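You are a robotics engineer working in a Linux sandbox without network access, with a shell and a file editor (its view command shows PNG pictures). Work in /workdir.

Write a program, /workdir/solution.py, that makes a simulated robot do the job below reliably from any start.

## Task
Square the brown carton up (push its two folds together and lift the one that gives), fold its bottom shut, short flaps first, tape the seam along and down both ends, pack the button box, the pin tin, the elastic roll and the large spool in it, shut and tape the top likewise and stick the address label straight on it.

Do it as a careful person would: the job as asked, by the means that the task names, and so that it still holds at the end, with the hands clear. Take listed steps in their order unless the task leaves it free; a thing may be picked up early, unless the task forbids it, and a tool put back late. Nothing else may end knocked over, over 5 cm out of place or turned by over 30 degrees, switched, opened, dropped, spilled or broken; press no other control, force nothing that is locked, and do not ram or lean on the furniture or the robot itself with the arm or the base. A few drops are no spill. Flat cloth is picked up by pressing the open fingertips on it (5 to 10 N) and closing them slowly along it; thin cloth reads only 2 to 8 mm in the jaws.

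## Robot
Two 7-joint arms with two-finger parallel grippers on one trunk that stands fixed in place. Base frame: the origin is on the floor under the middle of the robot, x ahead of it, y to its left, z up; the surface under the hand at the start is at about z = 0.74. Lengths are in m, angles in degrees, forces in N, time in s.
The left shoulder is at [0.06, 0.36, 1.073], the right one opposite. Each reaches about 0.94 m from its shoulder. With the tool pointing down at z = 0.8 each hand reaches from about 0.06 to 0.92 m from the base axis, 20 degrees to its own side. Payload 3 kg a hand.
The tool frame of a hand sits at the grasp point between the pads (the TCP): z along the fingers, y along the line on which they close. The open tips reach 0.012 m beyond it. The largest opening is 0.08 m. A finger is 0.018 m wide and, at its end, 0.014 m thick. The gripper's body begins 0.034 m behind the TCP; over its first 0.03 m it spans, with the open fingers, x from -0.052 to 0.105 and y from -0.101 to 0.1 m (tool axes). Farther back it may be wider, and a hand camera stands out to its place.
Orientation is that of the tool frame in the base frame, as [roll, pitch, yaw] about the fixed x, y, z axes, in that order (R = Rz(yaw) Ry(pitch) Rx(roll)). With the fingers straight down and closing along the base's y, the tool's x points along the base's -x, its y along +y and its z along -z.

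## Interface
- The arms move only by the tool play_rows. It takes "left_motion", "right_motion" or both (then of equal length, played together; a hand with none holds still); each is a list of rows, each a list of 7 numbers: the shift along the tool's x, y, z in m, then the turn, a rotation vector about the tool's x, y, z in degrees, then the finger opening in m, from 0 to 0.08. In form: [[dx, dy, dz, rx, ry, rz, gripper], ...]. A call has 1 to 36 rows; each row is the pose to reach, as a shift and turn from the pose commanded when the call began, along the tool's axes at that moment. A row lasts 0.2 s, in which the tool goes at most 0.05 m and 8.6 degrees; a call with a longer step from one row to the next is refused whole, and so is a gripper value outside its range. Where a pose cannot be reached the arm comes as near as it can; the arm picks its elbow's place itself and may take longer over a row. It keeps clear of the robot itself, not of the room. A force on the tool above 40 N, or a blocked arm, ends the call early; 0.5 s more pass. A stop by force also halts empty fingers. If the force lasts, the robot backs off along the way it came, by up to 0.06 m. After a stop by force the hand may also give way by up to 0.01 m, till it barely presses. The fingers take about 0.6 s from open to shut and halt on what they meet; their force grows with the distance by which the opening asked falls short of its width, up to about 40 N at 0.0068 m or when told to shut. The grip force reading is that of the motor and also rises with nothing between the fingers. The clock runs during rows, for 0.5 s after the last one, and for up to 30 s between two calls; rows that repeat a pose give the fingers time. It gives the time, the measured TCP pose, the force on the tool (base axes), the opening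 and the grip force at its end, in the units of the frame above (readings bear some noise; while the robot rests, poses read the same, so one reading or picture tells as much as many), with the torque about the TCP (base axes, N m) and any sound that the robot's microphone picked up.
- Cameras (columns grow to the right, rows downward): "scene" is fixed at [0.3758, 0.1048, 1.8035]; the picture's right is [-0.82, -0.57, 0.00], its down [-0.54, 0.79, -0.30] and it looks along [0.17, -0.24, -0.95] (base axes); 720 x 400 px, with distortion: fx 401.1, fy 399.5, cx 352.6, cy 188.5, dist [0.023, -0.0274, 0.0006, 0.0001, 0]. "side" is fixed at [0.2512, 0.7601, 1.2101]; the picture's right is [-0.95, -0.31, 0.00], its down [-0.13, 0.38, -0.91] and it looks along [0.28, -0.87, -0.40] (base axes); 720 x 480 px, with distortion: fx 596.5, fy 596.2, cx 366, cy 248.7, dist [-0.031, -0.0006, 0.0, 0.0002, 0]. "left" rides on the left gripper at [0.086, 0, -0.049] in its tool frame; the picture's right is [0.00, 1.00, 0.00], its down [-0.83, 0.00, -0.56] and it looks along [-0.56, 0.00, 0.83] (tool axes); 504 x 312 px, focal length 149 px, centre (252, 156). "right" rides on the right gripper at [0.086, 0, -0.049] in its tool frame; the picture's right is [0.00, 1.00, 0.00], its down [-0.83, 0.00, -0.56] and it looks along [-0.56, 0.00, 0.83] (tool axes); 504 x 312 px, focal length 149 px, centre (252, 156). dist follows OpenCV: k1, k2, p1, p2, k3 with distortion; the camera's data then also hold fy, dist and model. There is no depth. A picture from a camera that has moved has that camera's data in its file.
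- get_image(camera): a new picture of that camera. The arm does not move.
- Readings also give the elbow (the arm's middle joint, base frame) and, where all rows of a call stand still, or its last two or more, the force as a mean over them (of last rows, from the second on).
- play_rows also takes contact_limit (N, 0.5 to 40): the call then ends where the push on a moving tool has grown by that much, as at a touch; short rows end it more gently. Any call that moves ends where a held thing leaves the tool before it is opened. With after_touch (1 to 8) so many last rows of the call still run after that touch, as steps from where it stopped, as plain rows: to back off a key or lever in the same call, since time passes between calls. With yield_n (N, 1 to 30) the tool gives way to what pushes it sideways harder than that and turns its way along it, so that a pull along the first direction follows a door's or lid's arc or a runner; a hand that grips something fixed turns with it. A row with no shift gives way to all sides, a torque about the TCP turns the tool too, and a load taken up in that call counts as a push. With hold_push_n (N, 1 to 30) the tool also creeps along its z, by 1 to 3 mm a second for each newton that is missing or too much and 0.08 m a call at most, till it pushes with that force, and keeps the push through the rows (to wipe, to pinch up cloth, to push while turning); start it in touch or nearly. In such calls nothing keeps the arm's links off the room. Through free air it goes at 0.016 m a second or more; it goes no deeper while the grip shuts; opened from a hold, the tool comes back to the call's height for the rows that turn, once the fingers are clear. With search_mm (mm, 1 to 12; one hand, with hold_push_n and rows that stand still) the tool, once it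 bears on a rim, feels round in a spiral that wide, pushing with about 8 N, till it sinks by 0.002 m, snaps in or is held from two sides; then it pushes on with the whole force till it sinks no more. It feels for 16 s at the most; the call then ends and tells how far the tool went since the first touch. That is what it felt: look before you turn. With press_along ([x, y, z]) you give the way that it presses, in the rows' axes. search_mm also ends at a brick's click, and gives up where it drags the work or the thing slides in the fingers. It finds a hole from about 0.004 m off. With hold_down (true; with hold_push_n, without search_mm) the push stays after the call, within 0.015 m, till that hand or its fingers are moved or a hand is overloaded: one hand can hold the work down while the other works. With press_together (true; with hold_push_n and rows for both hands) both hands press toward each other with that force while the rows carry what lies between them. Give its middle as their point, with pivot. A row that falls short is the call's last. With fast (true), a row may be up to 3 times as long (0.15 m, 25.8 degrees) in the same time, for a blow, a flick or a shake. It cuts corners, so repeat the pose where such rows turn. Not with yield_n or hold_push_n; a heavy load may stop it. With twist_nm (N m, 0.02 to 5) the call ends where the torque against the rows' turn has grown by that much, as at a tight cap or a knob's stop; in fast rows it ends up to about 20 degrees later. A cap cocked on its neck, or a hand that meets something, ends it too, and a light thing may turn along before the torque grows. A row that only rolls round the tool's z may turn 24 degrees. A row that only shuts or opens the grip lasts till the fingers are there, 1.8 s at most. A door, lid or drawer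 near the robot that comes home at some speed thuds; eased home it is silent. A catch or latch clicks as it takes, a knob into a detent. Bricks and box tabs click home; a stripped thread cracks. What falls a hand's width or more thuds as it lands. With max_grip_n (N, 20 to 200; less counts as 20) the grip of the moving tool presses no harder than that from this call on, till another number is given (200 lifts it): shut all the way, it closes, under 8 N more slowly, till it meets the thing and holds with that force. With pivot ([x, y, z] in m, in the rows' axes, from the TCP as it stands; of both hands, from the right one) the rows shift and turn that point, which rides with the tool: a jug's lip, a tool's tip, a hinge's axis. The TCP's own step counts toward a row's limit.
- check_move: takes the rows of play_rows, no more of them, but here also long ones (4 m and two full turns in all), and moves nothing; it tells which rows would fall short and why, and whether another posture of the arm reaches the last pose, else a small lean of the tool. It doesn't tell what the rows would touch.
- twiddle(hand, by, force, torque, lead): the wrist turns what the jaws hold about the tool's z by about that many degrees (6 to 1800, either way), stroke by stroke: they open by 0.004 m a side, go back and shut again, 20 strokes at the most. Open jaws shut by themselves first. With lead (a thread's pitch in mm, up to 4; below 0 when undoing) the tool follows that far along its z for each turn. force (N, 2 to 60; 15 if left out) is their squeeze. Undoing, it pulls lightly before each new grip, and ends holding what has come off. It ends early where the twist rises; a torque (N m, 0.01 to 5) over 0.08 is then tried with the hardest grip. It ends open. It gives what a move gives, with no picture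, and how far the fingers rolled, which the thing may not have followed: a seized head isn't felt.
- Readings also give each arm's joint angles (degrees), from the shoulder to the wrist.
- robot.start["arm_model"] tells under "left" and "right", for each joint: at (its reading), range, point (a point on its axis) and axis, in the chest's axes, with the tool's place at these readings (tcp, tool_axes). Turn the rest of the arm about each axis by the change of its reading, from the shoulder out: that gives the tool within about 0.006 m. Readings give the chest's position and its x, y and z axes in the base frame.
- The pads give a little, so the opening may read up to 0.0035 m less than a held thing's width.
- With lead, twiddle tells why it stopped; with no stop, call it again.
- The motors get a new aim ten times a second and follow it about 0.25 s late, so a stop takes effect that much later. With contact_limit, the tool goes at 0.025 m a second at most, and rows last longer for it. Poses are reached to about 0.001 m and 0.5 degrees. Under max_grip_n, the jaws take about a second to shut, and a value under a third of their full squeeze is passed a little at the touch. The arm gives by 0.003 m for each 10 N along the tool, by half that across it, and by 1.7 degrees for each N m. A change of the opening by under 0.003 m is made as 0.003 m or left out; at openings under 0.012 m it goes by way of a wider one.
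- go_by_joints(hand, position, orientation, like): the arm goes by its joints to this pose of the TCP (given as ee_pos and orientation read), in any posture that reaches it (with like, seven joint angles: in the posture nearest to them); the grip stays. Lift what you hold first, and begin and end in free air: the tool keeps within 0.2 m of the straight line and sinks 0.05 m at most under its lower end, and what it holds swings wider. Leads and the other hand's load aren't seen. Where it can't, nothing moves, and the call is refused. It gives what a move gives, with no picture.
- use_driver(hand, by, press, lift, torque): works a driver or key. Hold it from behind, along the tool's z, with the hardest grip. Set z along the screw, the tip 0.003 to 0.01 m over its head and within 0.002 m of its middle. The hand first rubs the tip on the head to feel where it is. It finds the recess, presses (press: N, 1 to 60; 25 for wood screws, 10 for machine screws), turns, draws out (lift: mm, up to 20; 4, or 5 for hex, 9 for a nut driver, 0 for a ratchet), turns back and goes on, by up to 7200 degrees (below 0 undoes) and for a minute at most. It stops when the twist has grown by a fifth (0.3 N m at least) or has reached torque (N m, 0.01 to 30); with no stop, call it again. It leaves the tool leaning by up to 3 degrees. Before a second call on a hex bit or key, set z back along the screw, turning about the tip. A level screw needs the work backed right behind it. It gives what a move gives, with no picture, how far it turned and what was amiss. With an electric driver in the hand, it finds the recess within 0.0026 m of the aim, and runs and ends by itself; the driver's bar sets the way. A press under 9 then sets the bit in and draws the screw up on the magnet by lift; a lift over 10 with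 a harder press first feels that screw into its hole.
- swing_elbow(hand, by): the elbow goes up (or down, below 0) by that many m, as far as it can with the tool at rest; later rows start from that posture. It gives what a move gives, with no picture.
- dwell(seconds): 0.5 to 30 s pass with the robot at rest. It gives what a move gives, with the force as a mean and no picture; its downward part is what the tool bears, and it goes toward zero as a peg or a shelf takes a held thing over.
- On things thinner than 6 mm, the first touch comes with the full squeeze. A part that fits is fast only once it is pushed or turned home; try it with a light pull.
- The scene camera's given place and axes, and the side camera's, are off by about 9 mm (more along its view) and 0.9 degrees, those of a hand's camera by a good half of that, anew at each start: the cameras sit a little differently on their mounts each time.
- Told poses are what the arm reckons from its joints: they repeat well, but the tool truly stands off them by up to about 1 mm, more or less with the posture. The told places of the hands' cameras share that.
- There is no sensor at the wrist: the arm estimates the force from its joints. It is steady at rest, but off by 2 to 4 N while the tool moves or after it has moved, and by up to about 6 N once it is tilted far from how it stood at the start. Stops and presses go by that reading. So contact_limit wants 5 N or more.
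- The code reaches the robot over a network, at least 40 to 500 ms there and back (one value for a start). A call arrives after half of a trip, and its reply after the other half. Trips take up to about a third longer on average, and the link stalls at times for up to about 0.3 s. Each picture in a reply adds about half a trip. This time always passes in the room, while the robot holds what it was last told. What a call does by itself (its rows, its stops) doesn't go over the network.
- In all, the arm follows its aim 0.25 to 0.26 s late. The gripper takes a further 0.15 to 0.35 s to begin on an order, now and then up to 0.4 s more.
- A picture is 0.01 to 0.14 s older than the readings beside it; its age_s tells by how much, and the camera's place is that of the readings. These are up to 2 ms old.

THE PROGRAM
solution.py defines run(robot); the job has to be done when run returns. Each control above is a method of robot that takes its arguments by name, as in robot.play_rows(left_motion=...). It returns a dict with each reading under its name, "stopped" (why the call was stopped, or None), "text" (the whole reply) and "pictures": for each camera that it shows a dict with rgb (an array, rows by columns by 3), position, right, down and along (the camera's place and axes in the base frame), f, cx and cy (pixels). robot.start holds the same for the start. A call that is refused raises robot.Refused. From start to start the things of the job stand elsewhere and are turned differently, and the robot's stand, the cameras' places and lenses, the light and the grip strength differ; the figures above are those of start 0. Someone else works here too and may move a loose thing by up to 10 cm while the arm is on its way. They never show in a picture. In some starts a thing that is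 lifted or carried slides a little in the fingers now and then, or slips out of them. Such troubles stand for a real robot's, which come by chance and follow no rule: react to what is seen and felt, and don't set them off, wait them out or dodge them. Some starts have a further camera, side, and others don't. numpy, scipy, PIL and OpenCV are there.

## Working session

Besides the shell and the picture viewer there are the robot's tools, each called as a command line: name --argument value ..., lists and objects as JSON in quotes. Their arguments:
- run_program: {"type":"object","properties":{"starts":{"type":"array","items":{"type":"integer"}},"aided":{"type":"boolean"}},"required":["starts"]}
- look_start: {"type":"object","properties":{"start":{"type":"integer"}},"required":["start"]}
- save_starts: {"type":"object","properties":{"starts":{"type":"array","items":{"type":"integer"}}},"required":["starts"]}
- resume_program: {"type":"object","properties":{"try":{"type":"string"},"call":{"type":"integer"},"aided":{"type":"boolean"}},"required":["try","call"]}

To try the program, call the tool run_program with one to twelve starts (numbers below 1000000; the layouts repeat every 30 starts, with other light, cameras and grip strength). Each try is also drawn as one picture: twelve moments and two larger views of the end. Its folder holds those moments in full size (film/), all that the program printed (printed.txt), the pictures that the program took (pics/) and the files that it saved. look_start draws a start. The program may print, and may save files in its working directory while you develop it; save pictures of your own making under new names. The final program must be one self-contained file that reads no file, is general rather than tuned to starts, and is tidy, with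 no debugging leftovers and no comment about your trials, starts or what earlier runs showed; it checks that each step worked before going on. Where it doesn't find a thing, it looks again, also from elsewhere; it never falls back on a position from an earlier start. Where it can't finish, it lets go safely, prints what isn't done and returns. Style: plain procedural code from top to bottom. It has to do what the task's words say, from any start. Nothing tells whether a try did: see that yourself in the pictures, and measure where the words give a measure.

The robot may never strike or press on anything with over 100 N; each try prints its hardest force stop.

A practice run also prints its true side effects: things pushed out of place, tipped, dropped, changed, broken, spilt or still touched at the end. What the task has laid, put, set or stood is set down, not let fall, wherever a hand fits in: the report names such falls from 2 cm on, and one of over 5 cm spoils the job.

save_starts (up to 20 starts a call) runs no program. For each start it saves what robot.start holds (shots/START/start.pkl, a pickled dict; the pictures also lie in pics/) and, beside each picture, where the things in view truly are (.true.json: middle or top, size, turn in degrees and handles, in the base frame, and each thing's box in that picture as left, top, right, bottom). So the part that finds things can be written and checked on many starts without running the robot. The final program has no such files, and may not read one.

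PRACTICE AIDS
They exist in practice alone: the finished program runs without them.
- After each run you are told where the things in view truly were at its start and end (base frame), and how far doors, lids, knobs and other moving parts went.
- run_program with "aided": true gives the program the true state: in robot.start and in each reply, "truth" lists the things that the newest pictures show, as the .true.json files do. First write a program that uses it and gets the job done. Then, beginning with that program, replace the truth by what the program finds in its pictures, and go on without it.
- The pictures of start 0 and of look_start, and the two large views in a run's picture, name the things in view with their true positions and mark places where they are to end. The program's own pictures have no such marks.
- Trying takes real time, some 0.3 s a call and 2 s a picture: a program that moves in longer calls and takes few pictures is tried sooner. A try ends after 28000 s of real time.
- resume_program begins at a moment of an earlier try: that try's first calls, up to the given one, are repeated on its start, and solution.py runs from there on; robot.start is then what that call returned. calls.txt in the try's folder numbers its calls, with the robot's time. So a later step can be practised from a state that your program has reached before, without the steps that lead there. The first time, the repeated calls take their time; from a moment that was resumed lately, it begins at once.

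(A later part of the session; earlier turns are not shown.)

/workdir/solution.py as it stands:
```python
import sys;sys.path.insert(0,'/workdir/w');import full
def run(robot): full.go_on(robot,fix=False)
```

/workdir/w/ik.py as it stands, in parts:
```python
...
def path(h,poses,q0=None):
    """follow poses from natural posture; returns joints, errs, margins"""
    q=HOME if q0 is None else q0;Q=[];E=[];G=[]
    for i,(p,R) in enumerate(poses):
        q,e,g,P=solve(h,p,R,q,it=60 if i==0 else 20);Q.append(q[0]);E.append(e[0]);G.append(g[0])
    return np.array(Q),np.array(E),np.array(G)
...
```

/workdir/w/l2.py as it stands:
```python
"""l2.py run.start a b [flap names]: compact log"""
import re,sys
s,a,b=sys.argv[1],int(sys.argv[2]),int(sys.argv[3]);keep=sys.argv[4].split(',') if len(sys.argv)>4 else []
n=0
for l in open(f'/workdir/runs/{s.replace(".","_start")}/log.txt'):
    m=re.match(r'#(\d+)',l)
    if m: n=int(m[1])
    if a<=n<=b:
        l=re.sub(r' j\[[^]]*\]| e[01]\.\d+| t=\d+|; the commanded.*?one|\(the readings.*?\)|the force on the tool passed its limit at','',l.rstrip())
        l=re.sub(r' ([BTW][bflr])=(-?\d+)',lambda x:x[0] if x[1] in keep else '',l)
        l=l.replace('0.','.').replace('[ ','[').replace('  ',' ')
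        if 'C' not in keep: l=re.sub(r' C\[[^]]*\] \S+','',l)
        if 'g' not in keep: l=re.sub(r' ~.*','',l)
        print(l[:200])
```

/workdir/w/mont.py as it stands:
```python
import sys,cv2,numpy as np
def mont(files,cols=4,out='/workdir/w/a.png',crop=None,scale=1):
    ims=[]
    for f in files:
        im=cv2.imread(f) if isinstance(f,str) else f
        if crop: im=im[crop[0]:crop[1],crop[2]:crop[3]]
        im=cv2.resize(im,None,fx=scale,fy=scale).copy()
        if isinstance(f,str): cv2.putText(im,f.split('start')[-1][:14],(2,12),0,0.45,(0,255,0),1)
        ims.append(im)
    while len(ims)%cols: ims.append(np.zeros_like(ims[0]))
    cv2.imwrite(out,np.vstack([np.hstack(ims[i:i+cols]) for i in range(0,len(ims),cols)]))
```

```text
truly, parts that move: brown carton left bottom flap turns from 90 (shut) to 0 (open) degrees: 0 at the start, 0 to 155.3 on the way, 89.7 at the end; brown carton front bottom flap turns from 90 (shut) to 0 (open) degrees: 0 at the start, 0 to 90.4 on the way, 90 at the end; brown carton left wall turns from 90 (shut) to 0 (open) degrees: 2 at the start, 2 to 134.7 on the way, 88.8 at the end; brown carton back bottom flap turns from 90 (shut) to 0 (open) degrees: 0 at the start, -0.4 to 90.4 on the way, 90 at the end; brown carton back wall turns from 90 (shut) to 0 (open) degrees: 178 at the start, 45.3 to 178 on the way, 91.2 at the end; brown carton left top flap turns from 90 (shut) to 0 (open) degrees: 0 at the start, 0 to 142.6 on the way, 90 at the end; brown carton front top flap turns from 90 (shut) to 0 (open) degrees: 0 at the start, -149.8 to 90.3 on the way, 90.3 at the end; brown carton back top flap turns from 90 (shut) to 0 (open) degrees: 0 at the start, -154 to 90.4 on the way, 90.2 at the end
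cps {1: 15, 2: 49, 3: 62, 4: 115, 5: 182, 6: 203, 7: 299, 8: 345, 9: 412, 10: 463, 11: 514} t=1189

start 120: the program ran to its end; ended at 1081 s after 493 calls; force stops 0; side effects: button box was let fall 4 cm into its place; pin tin was let fall 3 cm into its place; elastic roll was let fall 3 cm into its place; picture: runs/106_start120/film.png
truly, at the start (base frame, m): brown carton middle [0.58, -0.15, 0.742], turned -90.0 degrees; button box middle [0.453, 0.183, 0.76], turned -11.0 degrees; brown carton inside top [0.535, -0.15, 0.813], turned -90.0 degrees; pin tin middle [0.554, 0.158, 0.758], turned -19.0 degrees; elastic roll middle [0.474, 0.268, 0.76], turned -14.0 degrees; large spool middle [0.575, 0.244, 0.776], turned -14.0 degrees; address label middle [0.719, 0.07, 0.815], turned -90.0 degrees; notions board middle [0.514, 0.213, 0.744], turned -14.0 degrees; brown carton left bottom flap middle [0.498, -0.12, 0.748], turned to 0.0 degrees (shut 90.0, open 0.0); brown carton front bottom flap middle [0.494, -0.15, 0.742], turned to 0.0 degrees (shut 90.0, open 0.0); brown carton back bottom flap middle [0.494, -0.29, 0.751], turned to 0.0 degrees (shut 90.0, open 0.0); brown carton left wall middle [0.58, -0.12, 0.748], turned to 2.0 degrees (shut 90.0, open 0.0); brown carton back wall middle [0.58, -0.29, 0.751], turned to 178.0 degrees (shut 90.0, open 0.0); brown carton left top flap middle [0.662, -0.12, 0.748], turned to 0.0 degrees (shut 90.0, open 0.0); brown carton front top flap middle [0.666, -0.15, 0.742], turned to 0.0 degrees (shut 90.0, open 0.0); brown carton back top flap middle [0.666, -0.29, 0.751], turned to 0.0 degrees (shut 90.0, open 0.0)
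truly, at the end (base frame, m): brown carton middle [0.575, -0.127, 0.792], turned 1.0 degrees; button box middle [0.637, -0.187, 0.759], turned 2.0 degrees; brown carton inside top [0.577, -0.199, 0.748], turned 1.0 degrees; pin tin middle [0.52, -0.187, 0.757], turned -178.0 degrees; elastic roll middle [0.577, -0.226, 0.755], turned -16.0 degrees; large spool middle [0.573, -0.173, 0.771], turned -11.0 degrees; address label middle [0.58, -0.199, 0.845], turned -88.0 degrees; red tape gun middle [0.611, -0.517, 0.769], turned 11.0 degrees; notions board middle [0.514, 0.213, 0.744], turned -14.0 degrees; label feeder middle [0.745, 0.07, 0.777], turned -90.0 degrees; brown carton front top flap middle [0.576, -0.163, 0.843], turned to 90.3 degrees (shut 90.0, open 0.0); brown carton back top flap middle [0.581, -0.235, 0.843], turned to 90.2 degrees (shut 90.0, open 0.0); brown carton back wall middle [0.582, -0.271, 0.792], turned to 91.1 degrees (shut 90.0, open 0.0); grey cardigan middle [0.745, 0.309, 0.768], its own corners (two of the hem, then the upper outer ends) [[0.753, 0.383, 0.743], [0.815, 0.23, 0.743], [0.744, 0.255, 0.745], [0.688, 0.311, 0.742]], the middle of its top edge [0.802, 0.337, 0.742], 16% lying open; orange shorts middle [0.725, -0.744, 0.782], its own corners (two of the hem, then the upper outer ends) [[0.677, -0.717, 0.741], [0.712, -0.801, 0.741], [0.763, -0.769, 0.744], [0.762, -0.719, 0.741]], the middle of its top edge [0.799, -0.725, 0.742], 19% lying open; brown carton left top flap middle [0.512, -0.2, 0.839], turned to 90.0 degrees (shut 90.0, open 0.0)
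truly, parts that move: brown carton left bottom flap turns from 90 (shut) to 0 (open) degrees: 0 at the start, 0 to 152 on the way, 89.7 at the end; brown carton front bottom flap turns from 90 (shut) to 0 (open) degrees: 0 at the start, 0 to 90.4 on the way, 90 at the end; brown carton back bottom flap turns from 90 (shut) to 0 (open) degrees: 0 at the start, -0.1 to 90.4 on the way, 90 at the end; brown carton left wall turns from 90 (shut) to 0 (open) degrees: 2 at the start, 2 to 135 on the way, 88.9 at the end; brown carton back wall turns from 90 (shut) to 0 (open) degrees: 178 at the start, 45 to 178 on the way, 91.1 at the end; brown carton left top flap turns from 90 (shut) to 0 (open) degrees: 0 at the start, 0 to 146.1 on the way, 90 at the end; brown carton front top flap turns from 90 (shut) to 0 (open) degrees: 0 at the start, -151.1 to 90.4 on the way, 90.3 at the end; brown carton back top flap turns from 90 (shut) to 0 (open) degrees: 0 at the start, -154.6 to 90.4 on the way, 90.2 at the end
cps {1: 15, 2: 49, 3: 62, 4: 115, 5: 171, 6: 192, 7: 275, 8: 321, 9: 373, 10: 442, 11: 493} t=1080

start 121: the program ran to its end; ended at 1163 s after 522 calls; force stops 1, the hardest at 42 N; side effects: button box was let fall 4 cm into its place; pin tin was let fall 2 cm into its place; elastic roll was let fall 2 cm into its place; picture: runs/106_start121/film.png
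truly, at the start (base frame, m): brown carton middle [0.622, -0.143, 0.742], turned -96.0 degrees; button box middle [0.599, 0.195, 0.76], turned -104.0 degrees; brown carton inside top [0.577, -0.138, 0.813], turned -96.0 degrees; pin tin middle [0.569, 0.095, 0.758], turned -112.0 degrees; elastic roll middle [0.683, 0.169, 0.76], turned -107.0 degrees; large spool middle [0.653, 0.069, 0.776], turned -107.0 degrees; address label middle [0.841, 0.004, 0.815], turned -64.0 degrees; notions board middle [0.626, 0.132, 0.744], turned -107.0 degrees; brown carton back bottom flap middle [0.522, -0.273, 0.751], turned to 0.0 degrees (shut 90.0, open 0.0); brown carton back wall middle [0.608, -0.282, 0.751], turned to 178.0 degrees (shut 90.0, open 0.0); brown carton right bottom flap middle [0.523, -0.304, 0.744], turned to -0.0 degrees (shut 90.0, open 0.0); brown carton back top flap middle [0.693, -0.291, 0.751], turned to 0.0 degrees (shut 90.0, open 0.0); brown carton front bottom flap middle [0.536, -0.134, 0.742], turned to 0.0 degrees (shut 90.0, open 0.0); brown carton left bottom flap middle [0.543, -0.105, 0.748], turned to 0.0 degrees (shut 90.0, open 0.0); brown carton left wall middle [0.625, -0.113, 0.748], turned to 2.0 degrees (shut 90.0, open 0.0); grey cardigan middle [0.845, 0.259, 0.768], its own corners (two of the hem, then the upper outer ends) [[0.853, 0.333, 0.743], [0.915, 0.18, 0.743], [0.844, 0.204, 0.745], [0.788, 0.261, 0.742]], the middle of its top edge [0.903, 0.286, 0.742], 16% lying open
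truly, at the end (base frame, m): brown carton middle [0.608, -0.165, 0.792], turned -1.0 degrees; button box middle [0.669, -0.223, 0.759], turned 3.0 degrees; brown carton inside top [0.607, -0.237, 0.748], turned -1.0 degrees; pin tin middle [0.55, -0.222, 0.757], turned -180.0 degrees; elastic roll middle [0.608, -0.262, 0.756], turned -108.0 degrees; large spool middle [0.607, -0.214, 0.771], turned -60.0 degrees; address label middle [0.619, -0.241, 0.845], turned -89.0 degrees; notions board middle [0.626, 0.132, 0.744], turned -107.0 degrees; red tape gun middle [0.726, -0.61, 0.769], turned 11.0 degrees; brown carton front top flap middle [0.607, -0.201, 0.843], turned to 90.3 degrees (shut 90.0, open 0.0); brown carton back top flap middle [0.612, -0.273, 0.843], turned to 90.2 degrees (shut 90.0, open 0.0); brown carton back wall middle [0.612, -0.309, 0.792], turned to 92.3 degrees (shut 90.0, open 0.0); brown carton left top flap middle [0.543, -0.235, 0.839], turned to 91.0 degrees (shut 90.0, open 0.0); brown carton right top flap middle [0.676, -0.239, 0.839], turned to 90.2 degrees (shut 90.0, open 0.0); label feeder middle [0.865, 0.015, 0.777], turned -64.0 degrees; grey cardigan middle [0.845, 0.259, 0.768], its own corners (two of the hem, then the upper outer ends) [[0.853, 0.333, 0.743], [0.915, 0.18, 0.743], [0.844, 0.204, 0.745], [0.788, 0.261, 0.742]], the middle of its top edge [0.903, 0.286, 0.742], 16% lying open
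truly, parts that move: brown carton back bottom flap turns from 90 (shut) to 0 (open) degrees: 0 at the start, -0.5 to 90.4 on the way, 90 at the end; brown carton back wall turns from 90 (shut) to 0 (open) degrees: 178 at the start, 45.3 to 178 on the way, 92.3 at the end; brown carton right bottom flap turns from 90 (shut) to 0 (open) degrees: -0 at the start, -0 to 152.9 on the way, 89.7 at the end; brown carton back top flap turns from 90 (shut) to 0 (open) degrees: 0 at the start, -153.8 to 90.4 on the way, 90.2 at the end; brown carton front bottom flap turns from 90 (shut) to 0 (open) degrees: 0 at the start, 0 to 90.3 on the way, 90 at the end; brown carton left bottom flap turns from 90 (shut) to 0 (open) degrees: 0 at the start, 0 to 151.3 on the way, 89.7 at the end; brown carton left wall turns from 90 (shut) to 0 (open) degrees: 2 at the start, 2 to 134.7 on the way, 87.7 at the end; brown carton front top flap turns from 90 (shut) to 0 (open) degrees: 0 at the start, -149.7 to 90.4 on the way, 90.3 at the end
cps {1: 15, 2: 48, 3: 61, 4: 113, 5: 165, 6: 186, 7: 279, 8: 325, 9: 421, 10: 471, 11: 522} t=1162

start 122: the program ran to its end; ended at 983 s after 481 calls; force stops 0; side effects: button box was let fall 3 cm into its place; pin tin was let fall 3 cm into its place; elastic roll was let fall 4 cm into its place; picture: runs/106_start122/film.png
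truly, at the start (base frame, m): brown carton middle [0.66, -0.128, 0.742], turned -76.0 degrees; button box middle [0.71, 0.101, 0.76], turned 95.0 degrees; brown carton inside top [0.617, -0.139, 0.813], turned -76.0 degrees; pin tin middle [0.706, 0.205, 0.758], turned 87.0 degrees; elastic roll middle [0.622, 0.098, 0.76], turned 92.0 degrees; large spool middle [0.618, 0.202, 0.776], turned 92.0 degrees; address label middle [0.836, 0.106, 0.815], turned -79.0 degrees; brown carton back bottom flap middle [0.609, -0.285, 0.751], turned to 0.0 degrees (shut 90.0, open 0.0); brown carton front bottom flap middle [0.577, -0.149, 0.742], turned to 0.0 degrees (shut 90.0, open 0.0); brown carton left bottom flap middle [0.573, -0.118, 0.748], turned to 0.0 degrees (shut 90.0, open 0.0); brown carton back wall middle [0.693, -0.264, 0.751], turned to 178.0 degrees (shut 90.0, open 0.0); brown carton left wall middle [0.653, -0.099, 0.748], turned to 2.0 degrees (shut 90.0, open 0.0); brown carton right bottom flap middle [0.62, -0.313, 0.744], turned to -0.0 degrees (shut 90.0, open 0.0); notions board middle [0.664, 0.151, 0.744], turned 92.0 degrees; brown carton back top flap middle [0.777, -0.244, 0.751], turned to 0.0 degrees (shut 90.0, open 0.0); brown carton front top flap middle [0.744, -0.108, 0.742], turned to 0.0 degrees (shut 90.0, open 0.0)
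truly, at the end (base frame, m): brown carton middle [0.639, -0.128, 0.792], turned -11.0 degrees; button box middle [0.688, -0.2, 0.759], turned 170.0 degrees; brown carton inside top [0.625, -0.199, 0.748], turned -11.0 degrees; pin tin middle [0.568, -0.176, 0.757], turned -8.0 degrees; elastic roll middle [0.621, -0.227, 0.755], turned 83.0 degrees; large spool middle [0.628, -0.175, 0.771], turned 81.0 degrees; address label middle [0.63, -0.2, 0.845], turned -100.0 degrees; notions board middle [0.664, 0.151, 0.744], turned 92.0 degrees; red tape gun middle [0.725, -0.459, 0.769], turned 13.0 degrees; brown carton back top flap middle [0.619, -0.235, 0.843], turned to 90.2 degrees (shut 90.0, open 0.0); brown carton front top flap middle [0.632, -0.163, 0.843], turned to 90.3 degrees (shut 90.0, open 0.0); brown carton back wall middle [0.613, -0.27, 0.792], turned to 90.6 degrees (shut 90.0, open 0.0); brown carton left top flap middle [0.561, -0.186, 0.839], turned to 90.0 degrees (shut 90.0, open 0.0); brown carton right top flap middle [0.691, -0.212, 0.839], turned to 90.0 degrees (shut 90.0, open 0.0); label feeder middle [0.862, 0.11, 0.777], turned -79.0 degrees; orange shorts middle [0.825, -0.694, 0.782], its own corners (two of the hem, then the upper outer ends) [[0.777, -0.667, 0.741], [0.812, -0.751, 0.741], [0.863, -0.719, 0.744], [0.862, -0.669, 0.741]], the middle of its top edge [0.899, -0.675, 0.742], 19% lying open
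truly, parts that move: brown carton back bottom flap turns from 90 (shut) to 0 (open) degrees: 0 at the start, 0 to 90.4 on the way, 90 at the end; brown carton front bottom flap turns from 90 (shut) to 0 (open) degrees: 0 at the start, -0.1 to 90.4 on the way, 90 at the end; brown carton left bottom flap turns from 90 (shut) to 0 (open) degrees: 0 at the start, 0 to 146.8 on the way, 89.7 at the end; brown carton back wall turns from 90 (shut) to 0 (open) degrees: 178 at the start, 45 to 178 on the way, 90.6 at the end; brown carton left wall turns from 90 (shut) to 0 (open) degrees: 2 at the start, 2 to 135 on the way, 89.4 at the end; brown carton right bottom flap turns from 90 (shut) to 0 (open) degrees: -0 at the start, -0 to 149.4 on the way, 89.7 at the end; brown carton back top flap turns from 90 (shut) to 0 (open) degrees: 0 at the start, -146.4 to 90.3 on the way, 90.2 at the end; brown carton front top flap turns from 90 (shut) to 0 (open) degrees: 0 at the start, -155.5 to 90.4 on the way, 90.3 at the end
cps {1: 15, 2: 53, 3: 66, 4: 116, 5: 175, 6: 196, 7: 280, 8: 325, 9: 376, 10: 430, 11: 481} t=983

start 124: the program ran to its end; ended at 1204 s after 514 calls; force stops 0; side effects: button box was let fall 3 cm into its place; pin tin was let fall 4 cm into its place; elastic roll was let fall 4 cm into its place; picture: runs/106_start124/film.png
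truly, at the start (base frame, m): brown carton middle [0.617, -0.205, 0.742], turned -44.0 degrees; button box middle [0.599, 0.009, 0.76], turned 71.0 degrees; brown carton inside top [0.586, -0.237, 0.813], turned -44.0 degrees; pin tin middle [0.638, 0.106, 0.758], turned 63.0 degrees; elastic roll middle [0.518, 0.042, 0.76], turned 68.0 degrees; large spool middle [0.557, 0.139, 0.776], turned 68.0 degrees; address label middle [0.797, -0.028, 0.815], turned -103.0 degrees; grey cardigan middle [0.795, 0.209, 0.768], its own corners (two of the hem, then the upper outer ends) [[0.803, 0.283, 0.743], [0.865, 0.13, 0.743], [0.794, 0.154, 0.745], [0.738, 0.211, 0.742]], the middle of its top edge [0.853, 0.236, 0.742], 16% lying open; notions board middle [0.578, 0.074, 0.744], turned 68.0 degrees; label feeder middle [0.822, -0.034, 0.777], turned -103.0 degrees; brown carton left bottom flap middle [0.538, -0.243, 0.748], turned to 0.0 degrees (shut 90.0, open 0.0); brown carton front bottom flap middle [0.557, -0.267, 0.742], turned to 0.0 degrees (shut 90.0, open 0.0); brown carton back bottom flap middle [0.657, -0.365, 0.751], turned to 0.0 degrees (shut 90.0, open 0.0); brown carton left wall middle [0.596, -0.184, 0.748], turned to 2.0 degrees (shut 90.0, open 0.0); brown carton back wall middle [0.717, -0.303, 0.751], turned to 178.0 degrees (shut 90.0, open 0.0); brown carton left top flap middle [0.653, -0.125, 0.748], turned to 0.0 degrees (shut 90.0, open 0.0)
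truly, at the end (base frame, m): brown carton middle [0.603, -0.175, 0.792], turned 2.0 degrees; button box middle [0.666, -0.236, 0.759], turned -176.0 degrees; brown carton inside top [0.606, -0.247, 0.748], turned 2.0 degrees; pin tin middle [0.547, -0.238, 0.757], turned -179.0 degrees; elastic roll middle [0.606, -0.276, 0.755], turned 70.0 degrees; large spool middle [0.602, -0.23, 0.771], turned 71.0 degrees; address label middle [0.608, -0.246, 0.845], turned -87.0 degrees; red tape gun middle [0.641, -0.613, 0.769], turned 25.0 degrees; notions board middle [0.578, 0.074, 0.744], turned 68.0 degrees; brown carton front top flap middle [0.605, -0.211, 0.843], turned to 90.3 degrees (shut 90.0, open 0.0); brown carton back top flap middle [0.611, -0.283, 0.843], turned to 90.2 degrees (shut 90.0, open 0.0); brown carton back wall middle [0.613, -0.318, 0.792], turned to 91.6 degrees (shut 90.0, open 0.0); grey cardigan middle [0.795, 0.209, 0.768], its own corners (two of the hem, then the upper outer ends) [[0.803, 0.283, 0.743], [0.865, 0.13, 0.743], [0.794, 0.154, 0.745], [0.738, 0.211, 0.742]], the middle of its top edge [0.853, 0.236, 0.742], 16% lying open; brown carton left top flap middle [0.542, -0.248, 0.839], turned to 89.9 degrees (shut 90.0, open 0.0); label feeder middle [0.822, -0.034, 0.777], turned -103.0 degrees; brown carton right top flap middle [0.674, -0.245, 0.839], turned to 90.0 degrees (shut 90.0, open 0.0)
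truly, parts that move: brown carton left bottom flap turns from 90 (shut) to 0 (open) degrees: 0 at the start, 0 to 151.4 on the way, 89.7 at the end; brown carton front bottom flap turns from 90 (shut) to 0 (open) degrees: 0 at the start, 0 to 90.3 on the way, 90 at the end; brown carton back bottom flap turns from 90 (shut) to 0 (open) degrees: 0 at the start, -0.8 to 90.4 on the way, 90 at the end; brown carton left wall turns from 90 (shut) to 0 (open) degrees: 2 at the start, 2 to 133.7 on the way, 88.4 at the end; brown carton back wall turns from 90 (shut) to 0 (open) degrees: 178 at the start, 46.3 to 178 on the way, 91.6 at the end; brown carton left top flap turns from 90 (shut) to 0 (open) degrees: 0 at the start, 0 to 145.1 on the way, 89.9 at the end; brown carton back top flap turns from 90 (shut) to 0 (open) degrees: 0 at the start, -152.5 to 90.4 on the way, 90.2 at the end; brown carton front top flap turns from 90 (shut) to 0 (open) degrees: 0 at the start, -153 to 90.3 on the way, 90.3 at the end
cps {1: 15, 2: 63, 3: 76, 4: 130, 5: 183, 6: 204, 7: 298, 8: 344, 9: 412, 10: 463, 11: 514} t=1202

start 125: the program ran to its end; ended at 1082 s after 478 calls; force stops 0; side effects: button box was let fall 3 cm into its place; pin tin was let fall 3 cm into its place; picture: runs/106_start125/film.png
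truly, at the start (base frame, m): brown carton middle [0.58, -0.269, 0.742], turned -51.0 degrees; button box middle [0.558, 0.136, 0.76], turned -114.0 degrees; brown carton inside top [0.546, -0.297, 0.813], turned -51.0 degrees; pin tin middle [0.511, 0.044, 0.758], turned -122.0 degrees; elastic roll middle [0.637, 0.097, 0.76], turned -117.0 degrees; large spool middle [0.59, 0.004, 0.776], turned -117.0 degrees; address label middle [0.787, -0.026, 0.815], turned -96.0 degrees; brown carton left wall middle [0.561, -0.246, 0.748], turned to 2.0 degrees (shut 90.0, open 0.0); brown carton left bottom flap middle [0.497, -0.298, 0.748], turned to 0.0 degrees (shut 90.0, open 0.0); brown carton front bottom flap middle [0.513, -0.324, 0.742], turned to 0.0 degrees (shut 90.0, open 0.0); grey cardigan middle [0.795, 0.209, 0.768], its own corners (two of the hem, then the upper outer ends) [[0.803, 0.283, 0.743], [0.865, 0.13, 0.743], [0.794, 0.155, 0.745], [0.738, 0.211, 0.742]], the middle of its top edge [0.853, 0.237, 0.742], 16% lying open; brown carton back wall middle [0.669, -0.377, 0.751], turned to 178.0 degrees (shut 90.0, open 0.0); brown carton left top flap middle [0.625, -0.193, 0.748], turned to 0.0 degrees (shut 90.0, open 0.0); brown carton back bottom flap middle [0.602, -0.432, 0.751], turned to 0.0 degrees (shut 90.0, open 0.0); brown carton front top flap middle [0.647, -0.214, 0.742], turned to 0.0 degrees (shut 90.0, open 0.0); brown carton back top flap middle [0.736, -0.322, 0.751], turned to 0.0 degrees (shut 90.0, open 0.0)
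truly, at the end (base frame, m): brown carton middle [0.612, -0.164, 0.792], turned -5.0 degrees; button box middle [0.659, -0.264, 0.759], turned 175.0 degrees; brown carton inside top [0.606, -0.235, 0.748], turned -5.0 degrees; pin tin middle [0.546, -0.249, 0.757], turned 177.0 degrees; elastic roll middle [0.61, -0.211, 0.755], turned -110.0 degrees; large spool middle [0.599, -0.269, 0.771], turned -121.0 degrees; address label middle [0.615, -0.236, 0.845], turned -94.0 degrees; notions board middle [0.574, 0.07, 0.744], turned -117.0 degrees; red tape gun middle [0.677, -0.559, 0.769], turned 10.0 degrees; brown carton front top flap middle [0.609, -0.199, 0.843], turned to 90.3 degrees (shut 90.0, open 0.0); brown carton back top flap middle [0.605, -0.272, 0.843], turned to 90.3 degrees (shut 90.0, open 0.0); brown carton back wall middle [0.602, -0.307, 0.792], turned to 90.8 degrees (shut 90.0, open 0.0); grey cardigan middle [0.795, 0.209, 0.768], its own corners (two of the hem, then the upper outer ends) [[0.803, 0.283, 0.743], [0.865, 0.13, 0.743], [0.794, 0.155, 0.745], [0.738, 0.211, 0.742]], the middle of its top edge [0.853, 0.237, 0.742], 16% lying open; brown carton left top flap middle [0.541, -0.23, 0.839], turned to 90.0 degrees (shut 90.0, open 0.0); label feeder middle [0.813, -0.029, 0.777], turned -96.0 degrees; brown carton right top flap middle [0.673, -0.241, 0.839], turned to 90.0 degrees (shut 90.0, open 0.0)
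truly, parts that move: brown carton left wall turns from 90 (shut) to 0 (open) degrees: 2 at the start, 2 to 134.3 on the way, 89.2 at the end; brown carton left bottom flap turns from 90 (shut) to 0 (open) degrees: 0 at the start, 0 to 148.8 on the way, 89.7 at the end; brown carton front bottom flap turns from 90 (shut) to 0 (open) degrees: 0 at the start, 0 to 90.4 on the way, 90 at the end; brown carton back wall turns from 90 (shut) to 0 (open) degrees: 178 at the start, 45.7 to 178 on the way, 90.8 at the end; brown carton left top flap turns from 90 (shut) to 0 (open) degrees: 0 at the start, 0 to 145.5 on the way, 90 at the end; brown carton back bottom flap turns from 90 (shut) to 0 (open) degrees: 0 at the start, -0.9 to 90.4 on the way, 90 at the end; brown carton front top flap turns from 90 (shut) to 0 (open) degrees: 0 at the start, -148.7 to 90.3 on the way, 90.3 at the end; brown carton back top flap turns from 90 (shut) to 0 (open) degrees: 0 at the start, -153.1 to 90.3 on the way, 90.3 at the end
cps {1: 15, 2: 49, 3: 62, 4: 113, 5: 165, 6: 186, 7: 280, 8: 326, 9: 377, 10: 427, 11: 478} t=1080

start 127: the program ran to its end; ended at 1078 s after 502 calls; force stops 0; side effects: button box was let fall 4 cm into its place; pin tin was let fall 4 cm into its place; elastic roll was let fall 4 cm into its place; picture: runs/106_start127/film.png
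truly, at the start (base frame, m): brown carton middle [0.651, -0.278, 0.742], turned -44.0 degrees; button box middle [0.596, 0.052, 0.76], turned -87.0 degrees; brown carton inside top [0.62, -0.31, 0.813], turned -44.0 degrees; pin tin middle [0.596, -0.052, 0.758], turned -95.0 degrees; elastic roll middle [0.684, 0.052, 0.76], turned -90.0 degrees; large spool middle [0.684, -0.052, 0.776], turned -90.0 degrees; address label middle [0.834, -0.014, 0.815], turned -104.0 degrees; brown carton front bottom flap middle [0.591, -0.34, 0.742], turned to 0.0 degrees (shut 90.0, open 0.0); brown carton left bottom flap middle [0.572, -0.316, 0.748], turned to 0.0 degrees (shut 90.0, open 0.0); brown carton back bottom flap middle [0.692, -0.437, 0.751], turned to 0.0 degrees (shut 90.0, open 0.0); red tape gun middle [0.678, -0.623, 0.769], turned 11.0 degrees; brown carton left wall middle [0.629, -0.257, 0.748], turned to 2.0 degrees (shut 90.0, open 0.0); notions board middle [0.64, 0.0, 0.744], turned -90.0 degrees; brown carton back wall middle [0.752, -0.375, 0.751], turned to 178.0 degrees (shut 90.0, open 0.0); brown carton left top flap middle [0.687, -0.197, 0.748], turned to 0.0 degrees (shut 90.0, open 0.0); brown carton front top flap middle [0.711, -0.215, 0.742], turned to 0.0 degrees (shut 90.0, open 0.0)
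truly, at the end (base frame, m): brown carton middle [0.605, -0.201, 0.792], turned 5.0 degrees; button box middle [0.67, -0.278, 0.759], turned -177.0 degrees; brown carton inside top [0.611, -0.273, 0.748], turned 5.0 degrees; pin tin middle [0.554, -0.293, 0.757], turned -177.0 degrees; elastic roll middle [0.608, -0.249, 0.756], turned -38.0 degrees; large spool middle [0.606, -0.303, 0.771], turned -86.0 degrees; address label middle [0.621, -0.273, 0.845], turned -85.0 degrees; red tape gun middle [0.68, -0.624, 0.769], turned 12.0 degrees; notions board middle [0.64, 0.0, 0.744], turned -90.0 degrees; brown carton front top flap middle [0.608, -0.237, 0.843], turned to 90.3 degrees (shut 90.0, open 0.0); brown carton back top flap middle [0.616, -0.309, 0.843], turned to 90.2 degrees (shut 90.0, open 0.0); brown carton back wall middle [0.619, -0.344, 0.792], turned to 90.5 degrees (shut 90.0, open 0.0); brown carton left top flap middle [0.546, -0.278, 0.839], turned to 89.9 degrees (shut 90.0, open 0.0); brown carton right top flap middle [0.678, -0.267, 0.839], turned to 89.9 degrees (shut 90.0, open 0.0); label feeder middle [0.859, -0.02, 0.777], turned -104.0 degrees; brown carton left wall middle [0.51, -0.282, 0.792], turned to 89.5 degrees (shut 90.0, open 0.0)
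truly, parts that move: brown carton front bottom flap turns from 90 (shut) to 0 (open) degrees: 0 at the start, 0 to 90.3 on the way, 90 at the end; brown carton left bottom flap turns from 90 (shut) to 0 (open) degrees: 0 at the start, 0 to 151.4 on the way, 89.7 at the end; brown carton back bottom flap turns from 90 (shut) to 0 (open) degrees: 0 at the start, 0 to 90.4 on the way, 90 at the end; brown carton left wall turns from 90 (shut) to 0 (open) degrees: 2 at the start, 2 to 134.9 on the way, 89.5 at the end; brown carton back wall turns from 90 (shut) to 0 (open) degrees: 178 at the start, 45.1 to 178 on the way, 90.5 at the end; brown carton left top flap turns from 90 (shut) to 0 (open) degrees: 0 at the start, 0 to 142.5 on the way, 89.9 at the end; brown carton front top flap turns from 90 (shut) to 0 (open) degrees: 0 at the start, -151.5 to 90.3 on the way, 90.3 at the end; brown carton back top flap turns from 90 (shut) to 0 (open) degrees: 0 at the start, -151.3 to 90.4 on the way, 90.2 at the end
cps {1: 15, 2: 62, 3: 75, 4: 128, 5: 181, 6: 202, 7: 287, 8: 334, 9: 400, 10: 451, 11: 502} t=1078

start 130: the program ran to its end; ended at 474 s after 234 calls; force stops 0; side effects: button box was let fall 4 cm into its place; picture: runs/106_start130/film.png
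truly, at the start (base frame, m): brown carton middle [0.548, -0.129, 0.742], turned -68.0 degrees; button box middle [0.445, 0.289, 0.76], turned -103.0 degrees; brown carton inside top [0.506, -0.145, 0.813], turned -68.0 degrees; pin tin middle [0.416, 0.189, 0.758], turned -111.0 degrees; elastic roll middle [0.53, 0.265, 0.76], turned -106.0 degrees; large spool middle [0.501, 0.165, 0.776], turned -106.0 degrees; address label middle [0.703, 0.114, 0.815], turned -78.0 degrees; notions board middle [0.473, 0.227, 0.744], turned -106.0 degrees; brown carton left wall middle [0.537, -0.101, 0.748], turned to 2.0 degrees (shut 90.0, open 0.0); brown carton back wall middle [0.6, -0.259, 0.751], turned to 178.0 degrees (shut 90.0, open 0.0); brown carton left top flap middle [0.613, -0.07, 0.748], turned to 0.0 degrees (shut 90.0, open 0.0); brown carton front top flap middle [0.628, -0.097, 0.742], turned to 0.0 degrees (shut 90.0, open 0.0); brown carton back top flap middle [0.68, -0.226, 0.751], turned to 0.0 degrees (shut 90.0, open 0.0); brown carton left bottom flap middle [0.46, -0.131, 0.748], turned to 0.0 degrees (shut 90.0, open 0.0); brown carton front bottom flap middle [0.468, -0.161, 0.742], turned to 0.0 degrees (shut 90.0, open 0.0); brown carton back bottom flap middle [0.519, -0.291, 0.751], turned to 0.0 degrees (shut 90.0, open 0.0)
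truly, at the end (base frame, m): brown carton middle [0.458, -0.096, 0.792], turned 1.0 degrees; button box middle [0.517, -0.155, 0.759], turned 2.0 degrees; brown carton inside top [0.459, -0.168, 0.748], turned 1.0 degrees; pin tin middle [0.414, -0.032, 0.762], turned -176.0 degrees; elastic roll middle [0.53, 0.265, 0.76], turned -106.0 degrees; large spool middle [0.501, 0.165, 0.776], turned -106.0 degrees; address label middle [0.703, 0.114, 0.815], turned -78.0 degrees; brown carton right top flap middle [0.562, -0.167, 0.875], turned to -0.0 degrees (shut 90.0, open 0.0); brown carton left top flap middle [0.358, -0.17, 0.875], turned to 0.2 degrees (shut 90.0, open 0.0); brown carton front top flap middle [0.458, -0.061, 0.844], turned to -88.7 degrees (shut 90.0, open 0.0); brown carton back top flap middle [0.463, -0.276, 0.845], turned to -87.1 degrees (shut 90.0, open 0.0); brown carton back wall middle [0.462, -0.24, 0.792], turned to 90.8 degrees (shut 90.0, open 0.0); brown carton right wall middle [0.562, -0.167, 0.792], turned to 89.2 degrees (shut 90.0, open 0.0); brown carton left wall middle [0.358, -0.17, 0.792], turned to 89.2 degrees (shut 90.0, open 0.0); brown carton right bottom flap middle [0.526, -0.168, 0.746], turned to 89.9 degrees (shut 90.0, open 0.0); brown carton front bottom flap middle [0.459, -0.132, 0.742], turned to 90.2 degrees (shut 90.0, open 0.0)
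truly, parts that move: brown carton left wall turns from 90 (shut) to 0 (open) degrees: 2 at the start, 2 to 135 on the way, 89.2 at the end; brown carton back wall turns from 90 (shut) to 0 (open) degrees: 178 at the start, 45 to 178 on the way, 90.8 at the end; brown carton left top flap turns from 90 (shut) to 0 (open) degrees: 0 at the start, 0 to 0.2 on the way, 0.2 at the end; brown carton front top flap turns from 90 (shut) to 0 (open) degrees: 0 at the start, -153 to 1.2 on the way, -88.7 at the end; brown carton back top flap turns from 90 (shut) to 0 (open) degrees: 0 at the start, -150.5 to 3.2 on the way, -87.1 at the end; brown carton left bottom flap turns from 90 (shut) to 0 (open) degrees: 0 at the start, 0 to 149.4 on the way, 89.9 at the end; brown carton front bottom flap turns from 90 (shut) to 0 (open) degrees: 0 at the start, 0 to 90.3 on the way, 90.2 at the end; brown carton back bottom flap turns from 90 (shut) to 0 (open) degrees: 0 at the start, -0.3 to 90.3 on the way, 90 at the end
TROUBLE in packing call 232 : the pin tin is not to be seen ['pack_all:1828', 'pack:1651', 'look_around:937']
cps {1: 15, 2: 49, 3: 62, 4: 113, 5: 161, 6: 182} t=472

start 132: the program ran to its end; ended at 988 s after 489 calls; force stops 0; side effects: button box was let fall 4 cm into its place; pin tin was let fall 4 cm into its place; picture: runs/106_start132/film.png
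truly, at the start (base frame, m): brown carton middle [0.714, -0.152, 0.742], turned -109.0 degrees; button box middle [0.596, 0.152, 0.76], turned -87.0 degrees; brown carton inside top [0.672, -0.137, 0.813], turned -109.0 degrees; pin tin middle [0.596, 0.048, 0.758], turned -95.0 degrees; elastic roll middle [0.684, 0.152, 0.76], turned -90.0 degrees; large spool middle [0.684, 0.048, 0.776], turned -90.0 degrees; address label middle [0.819, 0.07, 0.815], turned -90.0 degrees; brown carton back bottom flap middle [0.587, -0.256, 0.751], turned to 0.0 degrees (shut 90.0, open 0.0); brown carton right bottom flap middle [0.58, -0.286, 0.744], turned to -0.0 degrees (shut 90.0, open 0.0); notions board middle [0.64, 0.1, 0.744], turned -90.0 degrees; brown carton back wall middle [0.668, -0.284, 0.751], turned to 178.0 degrees (shut 90.0, open 0.0); brown carton front bottom flap middle [0.632, -0.124, 0.742], turned to 0.0 degrees (shut 90.0, open 0.0); brown carton back top flap middle [0.75, -0.312, 0.751], turned to 0.0 degrees (shut 90.0, open 0.0); brown carton left bottom flap middle [0.646, -0.097, 0.748], turned to 0.0 degrees (shut 90.0, open 0.0); grey cardigan middle [0.845, 0.309, 0.768], its own corners (two of the hem, then the upper outer ends) [[0.853, 0.383, 0.743], [0.915, 0.23, 0.743], [0.844, 0.255, 0.745], [0.788, 0.311, 0.742]], the middle of its top edge [0.902, 0.337, 0.742], 16% lying open; brown carton left wall middle [0.724, -0.123, 0.748], turned to 2.0 degrees (shut 90.0, open 0.0)
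truly, at the end (base frame, m): brown carton middle [0.631, -0.124, 0.792], turned -7.0 degrees; button box middle [0.681, -0.193, 0.759], turned -5.0 degrees; brown carton inside top [0.622, -0.195, 0.748], turned -7.0 degrees; pin tin middle [0.565, -0.179, 0.757], turned 172.0 degrees; elastic roll middle [0.617, -0.222, 0.755], turned -103.0 degrees; large spool middle [0.625, -0.172, 0.771], turned -94.0 degrees; address label middle [0.629, -0.199, 0.845], turned -96.0 degrees; notions board middle [0.64, 0.1, 0.744], turned -90.0 degrees; red tape gun middle [0.711, -0.52, 0.769], turned 10.0 degrees; brown carton front top flap middle [0.626, -0.159, 0.843], turned to 90.3 degrees (shut 90.0, open 0.0); brown carton back top flap middle [0.62, -0.231, 0.843], turned to 90.2 degrees (shut 90.0, open 0.0); brown carton back wall middle [0.616, -0.267, 0.792], turned to 91.2 degrees (shut 90.0, open 0.0); brown carton left top flap middle [0.558, -0.186, 0.839], turned to 90.0 degrees (shut 90.0, open 0.0); label feeder middle [0.846, 0.07, 0.777], turned -90.0 degrees; brown carton right top flap middle [0.689, -0.204, 0.839], turned to 90.0 degrees (shut 90.0, open 0.0); brown carton left wall middle [0.522, -0.183, 0.792], turned to 88.8 degrees (shut 90.0, open 0.0)
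truly, parts that move: brown carton back bottom flap turns from 90 (shut) to 0 (open) degrees: 0 at the start, -1.3 to 90.4 on the way, 90 at the end; brown carton right bottom flap turns from 90 (shut) to 0 (open) degrees: -0 at the start, -0 to 152.8 on the way, 89.7 at the end; brown carton back wall turns from 90 (shut) to 0 (open) degrees: 178 at the start, 45.6 to 178 on the way, 91.2 at the end; brown carton front bottom flap turns from 90 (shut) to 0 (open) degrees: 0 at the start, -0.1 to 90.4 on the way, 90 at the end; brown carton back top flap turns from 90 (shut) to 0 (open) degrees: 0 at the start, -149.1 to 90.3 on the way, 90.2 at the end; brown carton left bottom flap turns from 90 (shut) to 0 (open) degrees: 0 at the start, 0 to 150.6 on the way, 89.7 at the end; brown carton left wall turns from 90 (shut) to 0 (open) degrees: 2 at the start, 2 to 134.4 on the way, 88.8 at the end; brown carton front top flap turns from 90 (shut) to 0 (open) degrees: 0 at the start, -155 to 90.3 on the way, 90.3 at the end
cps {1: 15, 2: 48, 3: 61, 4: 113, 5: 167, 6: 188, 7: 291, 8: 336, 9: 388, 10: 438, 11: 489} t=988

start 134: the program ran to its end; ended at 1246 s after 522 calls; force stops 0; side effects: button box was let fall 4 cm into its place; pin tin was let fall 4 cm into its place; elastic roll was let fall 2 cm into its place; picture: runs/106_start134/film.png
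truly, at the start (base frame, m): brown carton middle [0.591, -0.238, 0.742], turned -26.0 degrees; button box middle [0.584, 0.124, 0.76], turned 180.0 degrees; brown carton inside top [0.571, -0.278, 0.813], turned -26.0 degrees; pin tin middle [0.48, 0.13, 0.758], turned 172.0 degrees; elastic roll middle [0.579, 0.036, 0.76], turned 177.0 degrees; large spool middle [0.475, 0.042, 0.776], turned 177.0 degrees; address label middle [0.704, -0.02, 0.815], turned -88.0 degrees; grey cardigan middle [0.745, 0.209, 0.768], its own corners (two of the hem, then the upper outer ends) [[0.753, 0.283, 0.743], [0.815, 0.13, 0.743], [0.744, 0.155, 0.745], [0.688, 0.211, 0.742]], the middle of its top edge [0.803, 0.237, 0.742], 16% lying open; label feeder middle [0.73, -0.019, 0.777], turned -88.0 degrees; brown carton left bottom flap middle [0.528, -0.299, 0.748], turned to 0.0 degrees (shut 90.0, open 0.0); brown carton front bottom flap middle [0.553, -0.316, 0.742], turned to 0.1 degrees (shut 90.0, open 0.0); brown carton back bottom flap middle [0.679, -0.377, 0.751], turned to 0.0 degrees (shut 90.0, open 0.0); notions board middle [0.529, 0.083, 0.744], turned 177.0 degrees; brown carton left wall middle [0.564, -0.225, 0.748], turned to 2.0 degrees (shut 90.0, open 0.0); brown carton back wall middle [0.717, -0.299, 0.751], turned to 178.0 degrees (shut 90.0, open 0.0); red tape gun middle [0.634, -0.66, 0.769], turned 15.0 degrees
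truly, at the end (base frame, m): brown carton middle [0.573, -0.172, 0.792], turned 6.0 degrees; button box middle [0.644, -0.231, 0.759], turned -169.0 degrees; brown carton inside top [0.581, -0.244, 0.748], turned 6.0 degrees; pin tin middle [0.521, -0.234, 0.757], turned -173.0 degrees; elastic roll middle [0.579, -0.267, 0.757], turned 102.0 degrees; large spool middle [0.577, -0.201, 0.764], turned -73.0 degrees; address label middle [0.58, -0.245, 0.845], turned -84.0 degrees; notions board middle [0.529, 0.083, 0.744], turned 177.0 degrees; red tape gun middle [0.635, -0.661, 0.769], turned 15.0 degrees; label feeder middle [0.729, -0.018, 0.777], turned -88.0 degrees; grey cardigan middle [0.745, 0.209, 0.768], its own corners (two of the hem, then the upper outer ends) [[0.753, 0.283, 0.743], [0.815, 0.13, 0.743], [0.744, 0.155, 0.745], [0.688, 0.211, 0.742]], the middle of its top edge [0.803, 0.237, 0.742], 16% lying open; brown carton front top flap middle [0.577, -0.208, 0.843], turned to 90.3 degrees (shut 90.0, open 0.0); brown carton back top flap middle [0.588, -0.279, 0.843], turned to 90.2 degrees (shut 90.0, open 0.0); brown carton back wall middle [0.592, -0.315, 0.792], turned to 91.4 degrees (shut 90.0, open 0.0); brown carton left top flap middle [0.517, -0.25, 0.839], turned to 90.0 degrees (shut 90.0, open 0.0); brown carton right top flap middle [0.648, -0.238, 0.839], turned to 90.0 degrees (shut 90.0, open 0.0)
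truly, parts that move: brown carton left bottom flap turns from 90 (shut) to 0 (open) degrees: 0 at the start, 0 to 147.9 on the way, 89.7 at the end; brown carton front bottom flap turns from 90 (shut) to 0 (open) degrees: 0.1 at the start, -0.3 to 90.4 on the way, 90 at the end; brown carton back bottom flap turns from 90 (shut) to 0 (open) degrees: 0 at the start, -1.1 to 90.4 on the way, 90 at the end; brown carton left wall turns from 90 (shut) to 0 (open) degrees: 2 at the start, 2 to 135 on the way, 88.6 at the end; brown carton back wall turns from 90 (shut) to 0 (open) degrees: 178 at the start, 45 to 178 on the way, 91.4 at the end; brown carton left top flap turns from 90 (shut) to 0 (open) degrees: 0 at the start, -1.5 to 146.5 on the way, 90 at the end; brown carton back top flap turns from 90 (shut) to 0 (open) degrees: -0 at the start, -154.6 to 90.3 on the way, 90.2 at the end; brown carton front top flap turns from 90 (shut) to 0 (open) degrees: 0 at the start, -150.6 to 90.4 on the way, 90.3 at the end
cps {1: 15, 2: 63, 3: 76, 4: 127, 5: 178, 6: 199, 7: 319, 8: 366, 9: 418, 10: 471, 11: 522} t=1244
```

```bash
cd /workdir; python w/l2.py 106.130 218 234 | cut -c1-150; python - <<'E'
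import sys,glob;sys.path.insert(0,'w')
from mont import mont
f=sorted(glob.glob('runs/106_start130/p*_look_around.png'))
mont(f,3,scale=1.1)
E
grep -h "left the tool" runs/10[0-6]_*/log.txt runs/09*/log.txt | grep -c let_into
```

```text
#218 grip_item:1574 L[.419 .202 .767] F[-1 -1 0] w44.6/17
#219 let_into_carton:1602 L[.419 .202 .787] F[0 0 -1] w44.5/18
#220 let_into_carton:1603 L[.426 -.044 .904] F[-1 -1 0] w37.6 !! heard: thud | stopped in row 19 (left hand): the held thing left the tool
#221 colours_in_carton:1624 L[.426 -.044 .96 ] F[0 -1 0] w2.6
#222 colours_in_carton:1625 L[.484 -.157 .996] F[-1 -1 0] w8.0
#223 colours_in_carton:1625 L[.49 -.168 1.001] F[0 -1 -2] w8.0
#225 colours_in_carton:1627 L[.49 .033 1. ] F[0 1 1] w8.0
  VAL colours_in_carton {'blue': .086, 'yellow': .0, 'grey': .036}
#226 look_around:925 L[.49 .032 1.001] F[-1 1 1] w8.0
#227 look_around:927 L[.438 -.043 1.06 ] F[-1 0 0] w8.0
#229 look_around:927 L[.508 .097 1.061] F[0 -1 -1] w8.0
  FIT pin tin find [ .806 -.259 156.347] s=.32 err=392.1,-227.1,-27.7°
#231 look_around:927 L[.478 -.164 1.06 ] F[0 -1 1] w8.0
  FIT pin tin find [ .677 -.331 184.187] s=.11 err=262.8,-299.2,.2°
15
```

View /workdir/w/a.png

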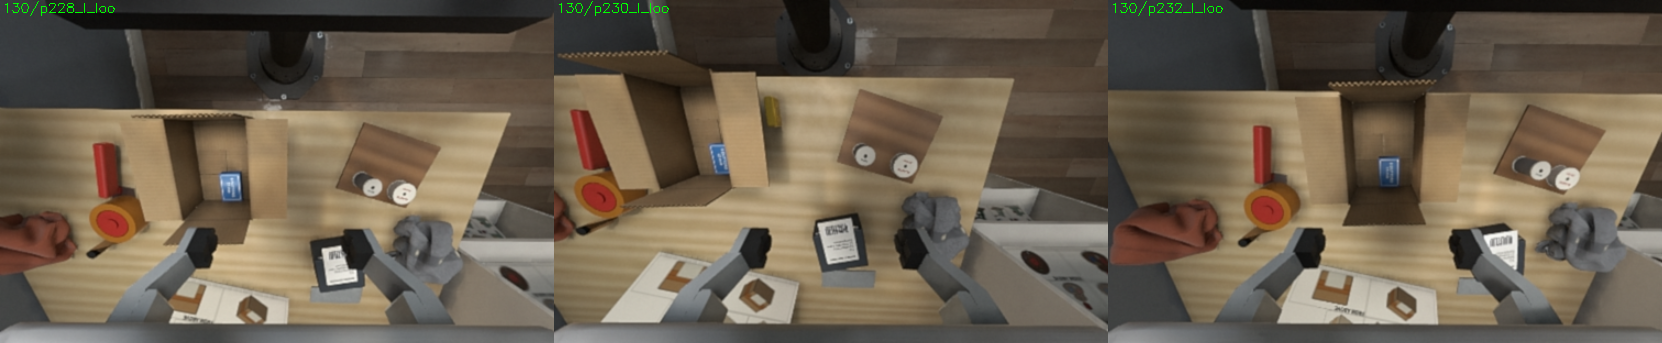

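```bash
cd /workdir; grep -n "SPOOL\|ROUND\|\bGUN\b" src/*.py | cut -c1-170; cat w/edge.py | head -8; sed -n '/def loadpic/,/^def /p' w/dev.py; sed -n '/def get_image/,/def /p' w/dev.py | head -20
```

```text
src/40_finding.py:4:ROUND = ITEMS[2:]
src/40_finding.py:5:SPOOL = ("large spool", "fallen spool")
src/40_finding.py:6:GUN = ("tape gun", "gun, plate on the left", "gun, plate on the right", "gun, upside down")
src/40_finding.py:25:    return distance, distance, 0 if name in ROUND else turn
src/40_finding.py:156:    return BOARD * (name in ITEMS + SPOOL and off_board)
src/40_finding.py:185:        views.append(without_others(look(hand)) if name in ITEMS + SPOOL else look(hand))
src/40_finding.py:188:                     for form in (SPOOL if name in SPOOL else GUN if name in GUN else [name])}
src/40_finding.py:203:    S[name] = at(pose, before[2]) if name in ROUND else pose
src/70_pack.py:88:    yaws = (-45, -90, 0, -135, 45) if name in ROUND else [yaw for yaw in (first, first - 180) if yaw < 80]
import sys;sys.path.insert(0,'/workdir/w')
import dev,glob,cv2,numpy as np
from mont import mont
m=dev.build()
def views(files):
    V=[]
    for f in files:
        d=dev.loadpic(f);m.S.update(d['state']);V.append(m.make_view(d['hand'],d['pic'],d['width']))
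def loadpic(f):
    f=f[:-4] if f[-4]=='.' else f
    d=pickle.load(open(f+'.pkl','rb'));p=d['pic'];p['rgb']=np.ascontiguousarray(cv2.imread(f+'.png')[:,:,::-1]);return d
```

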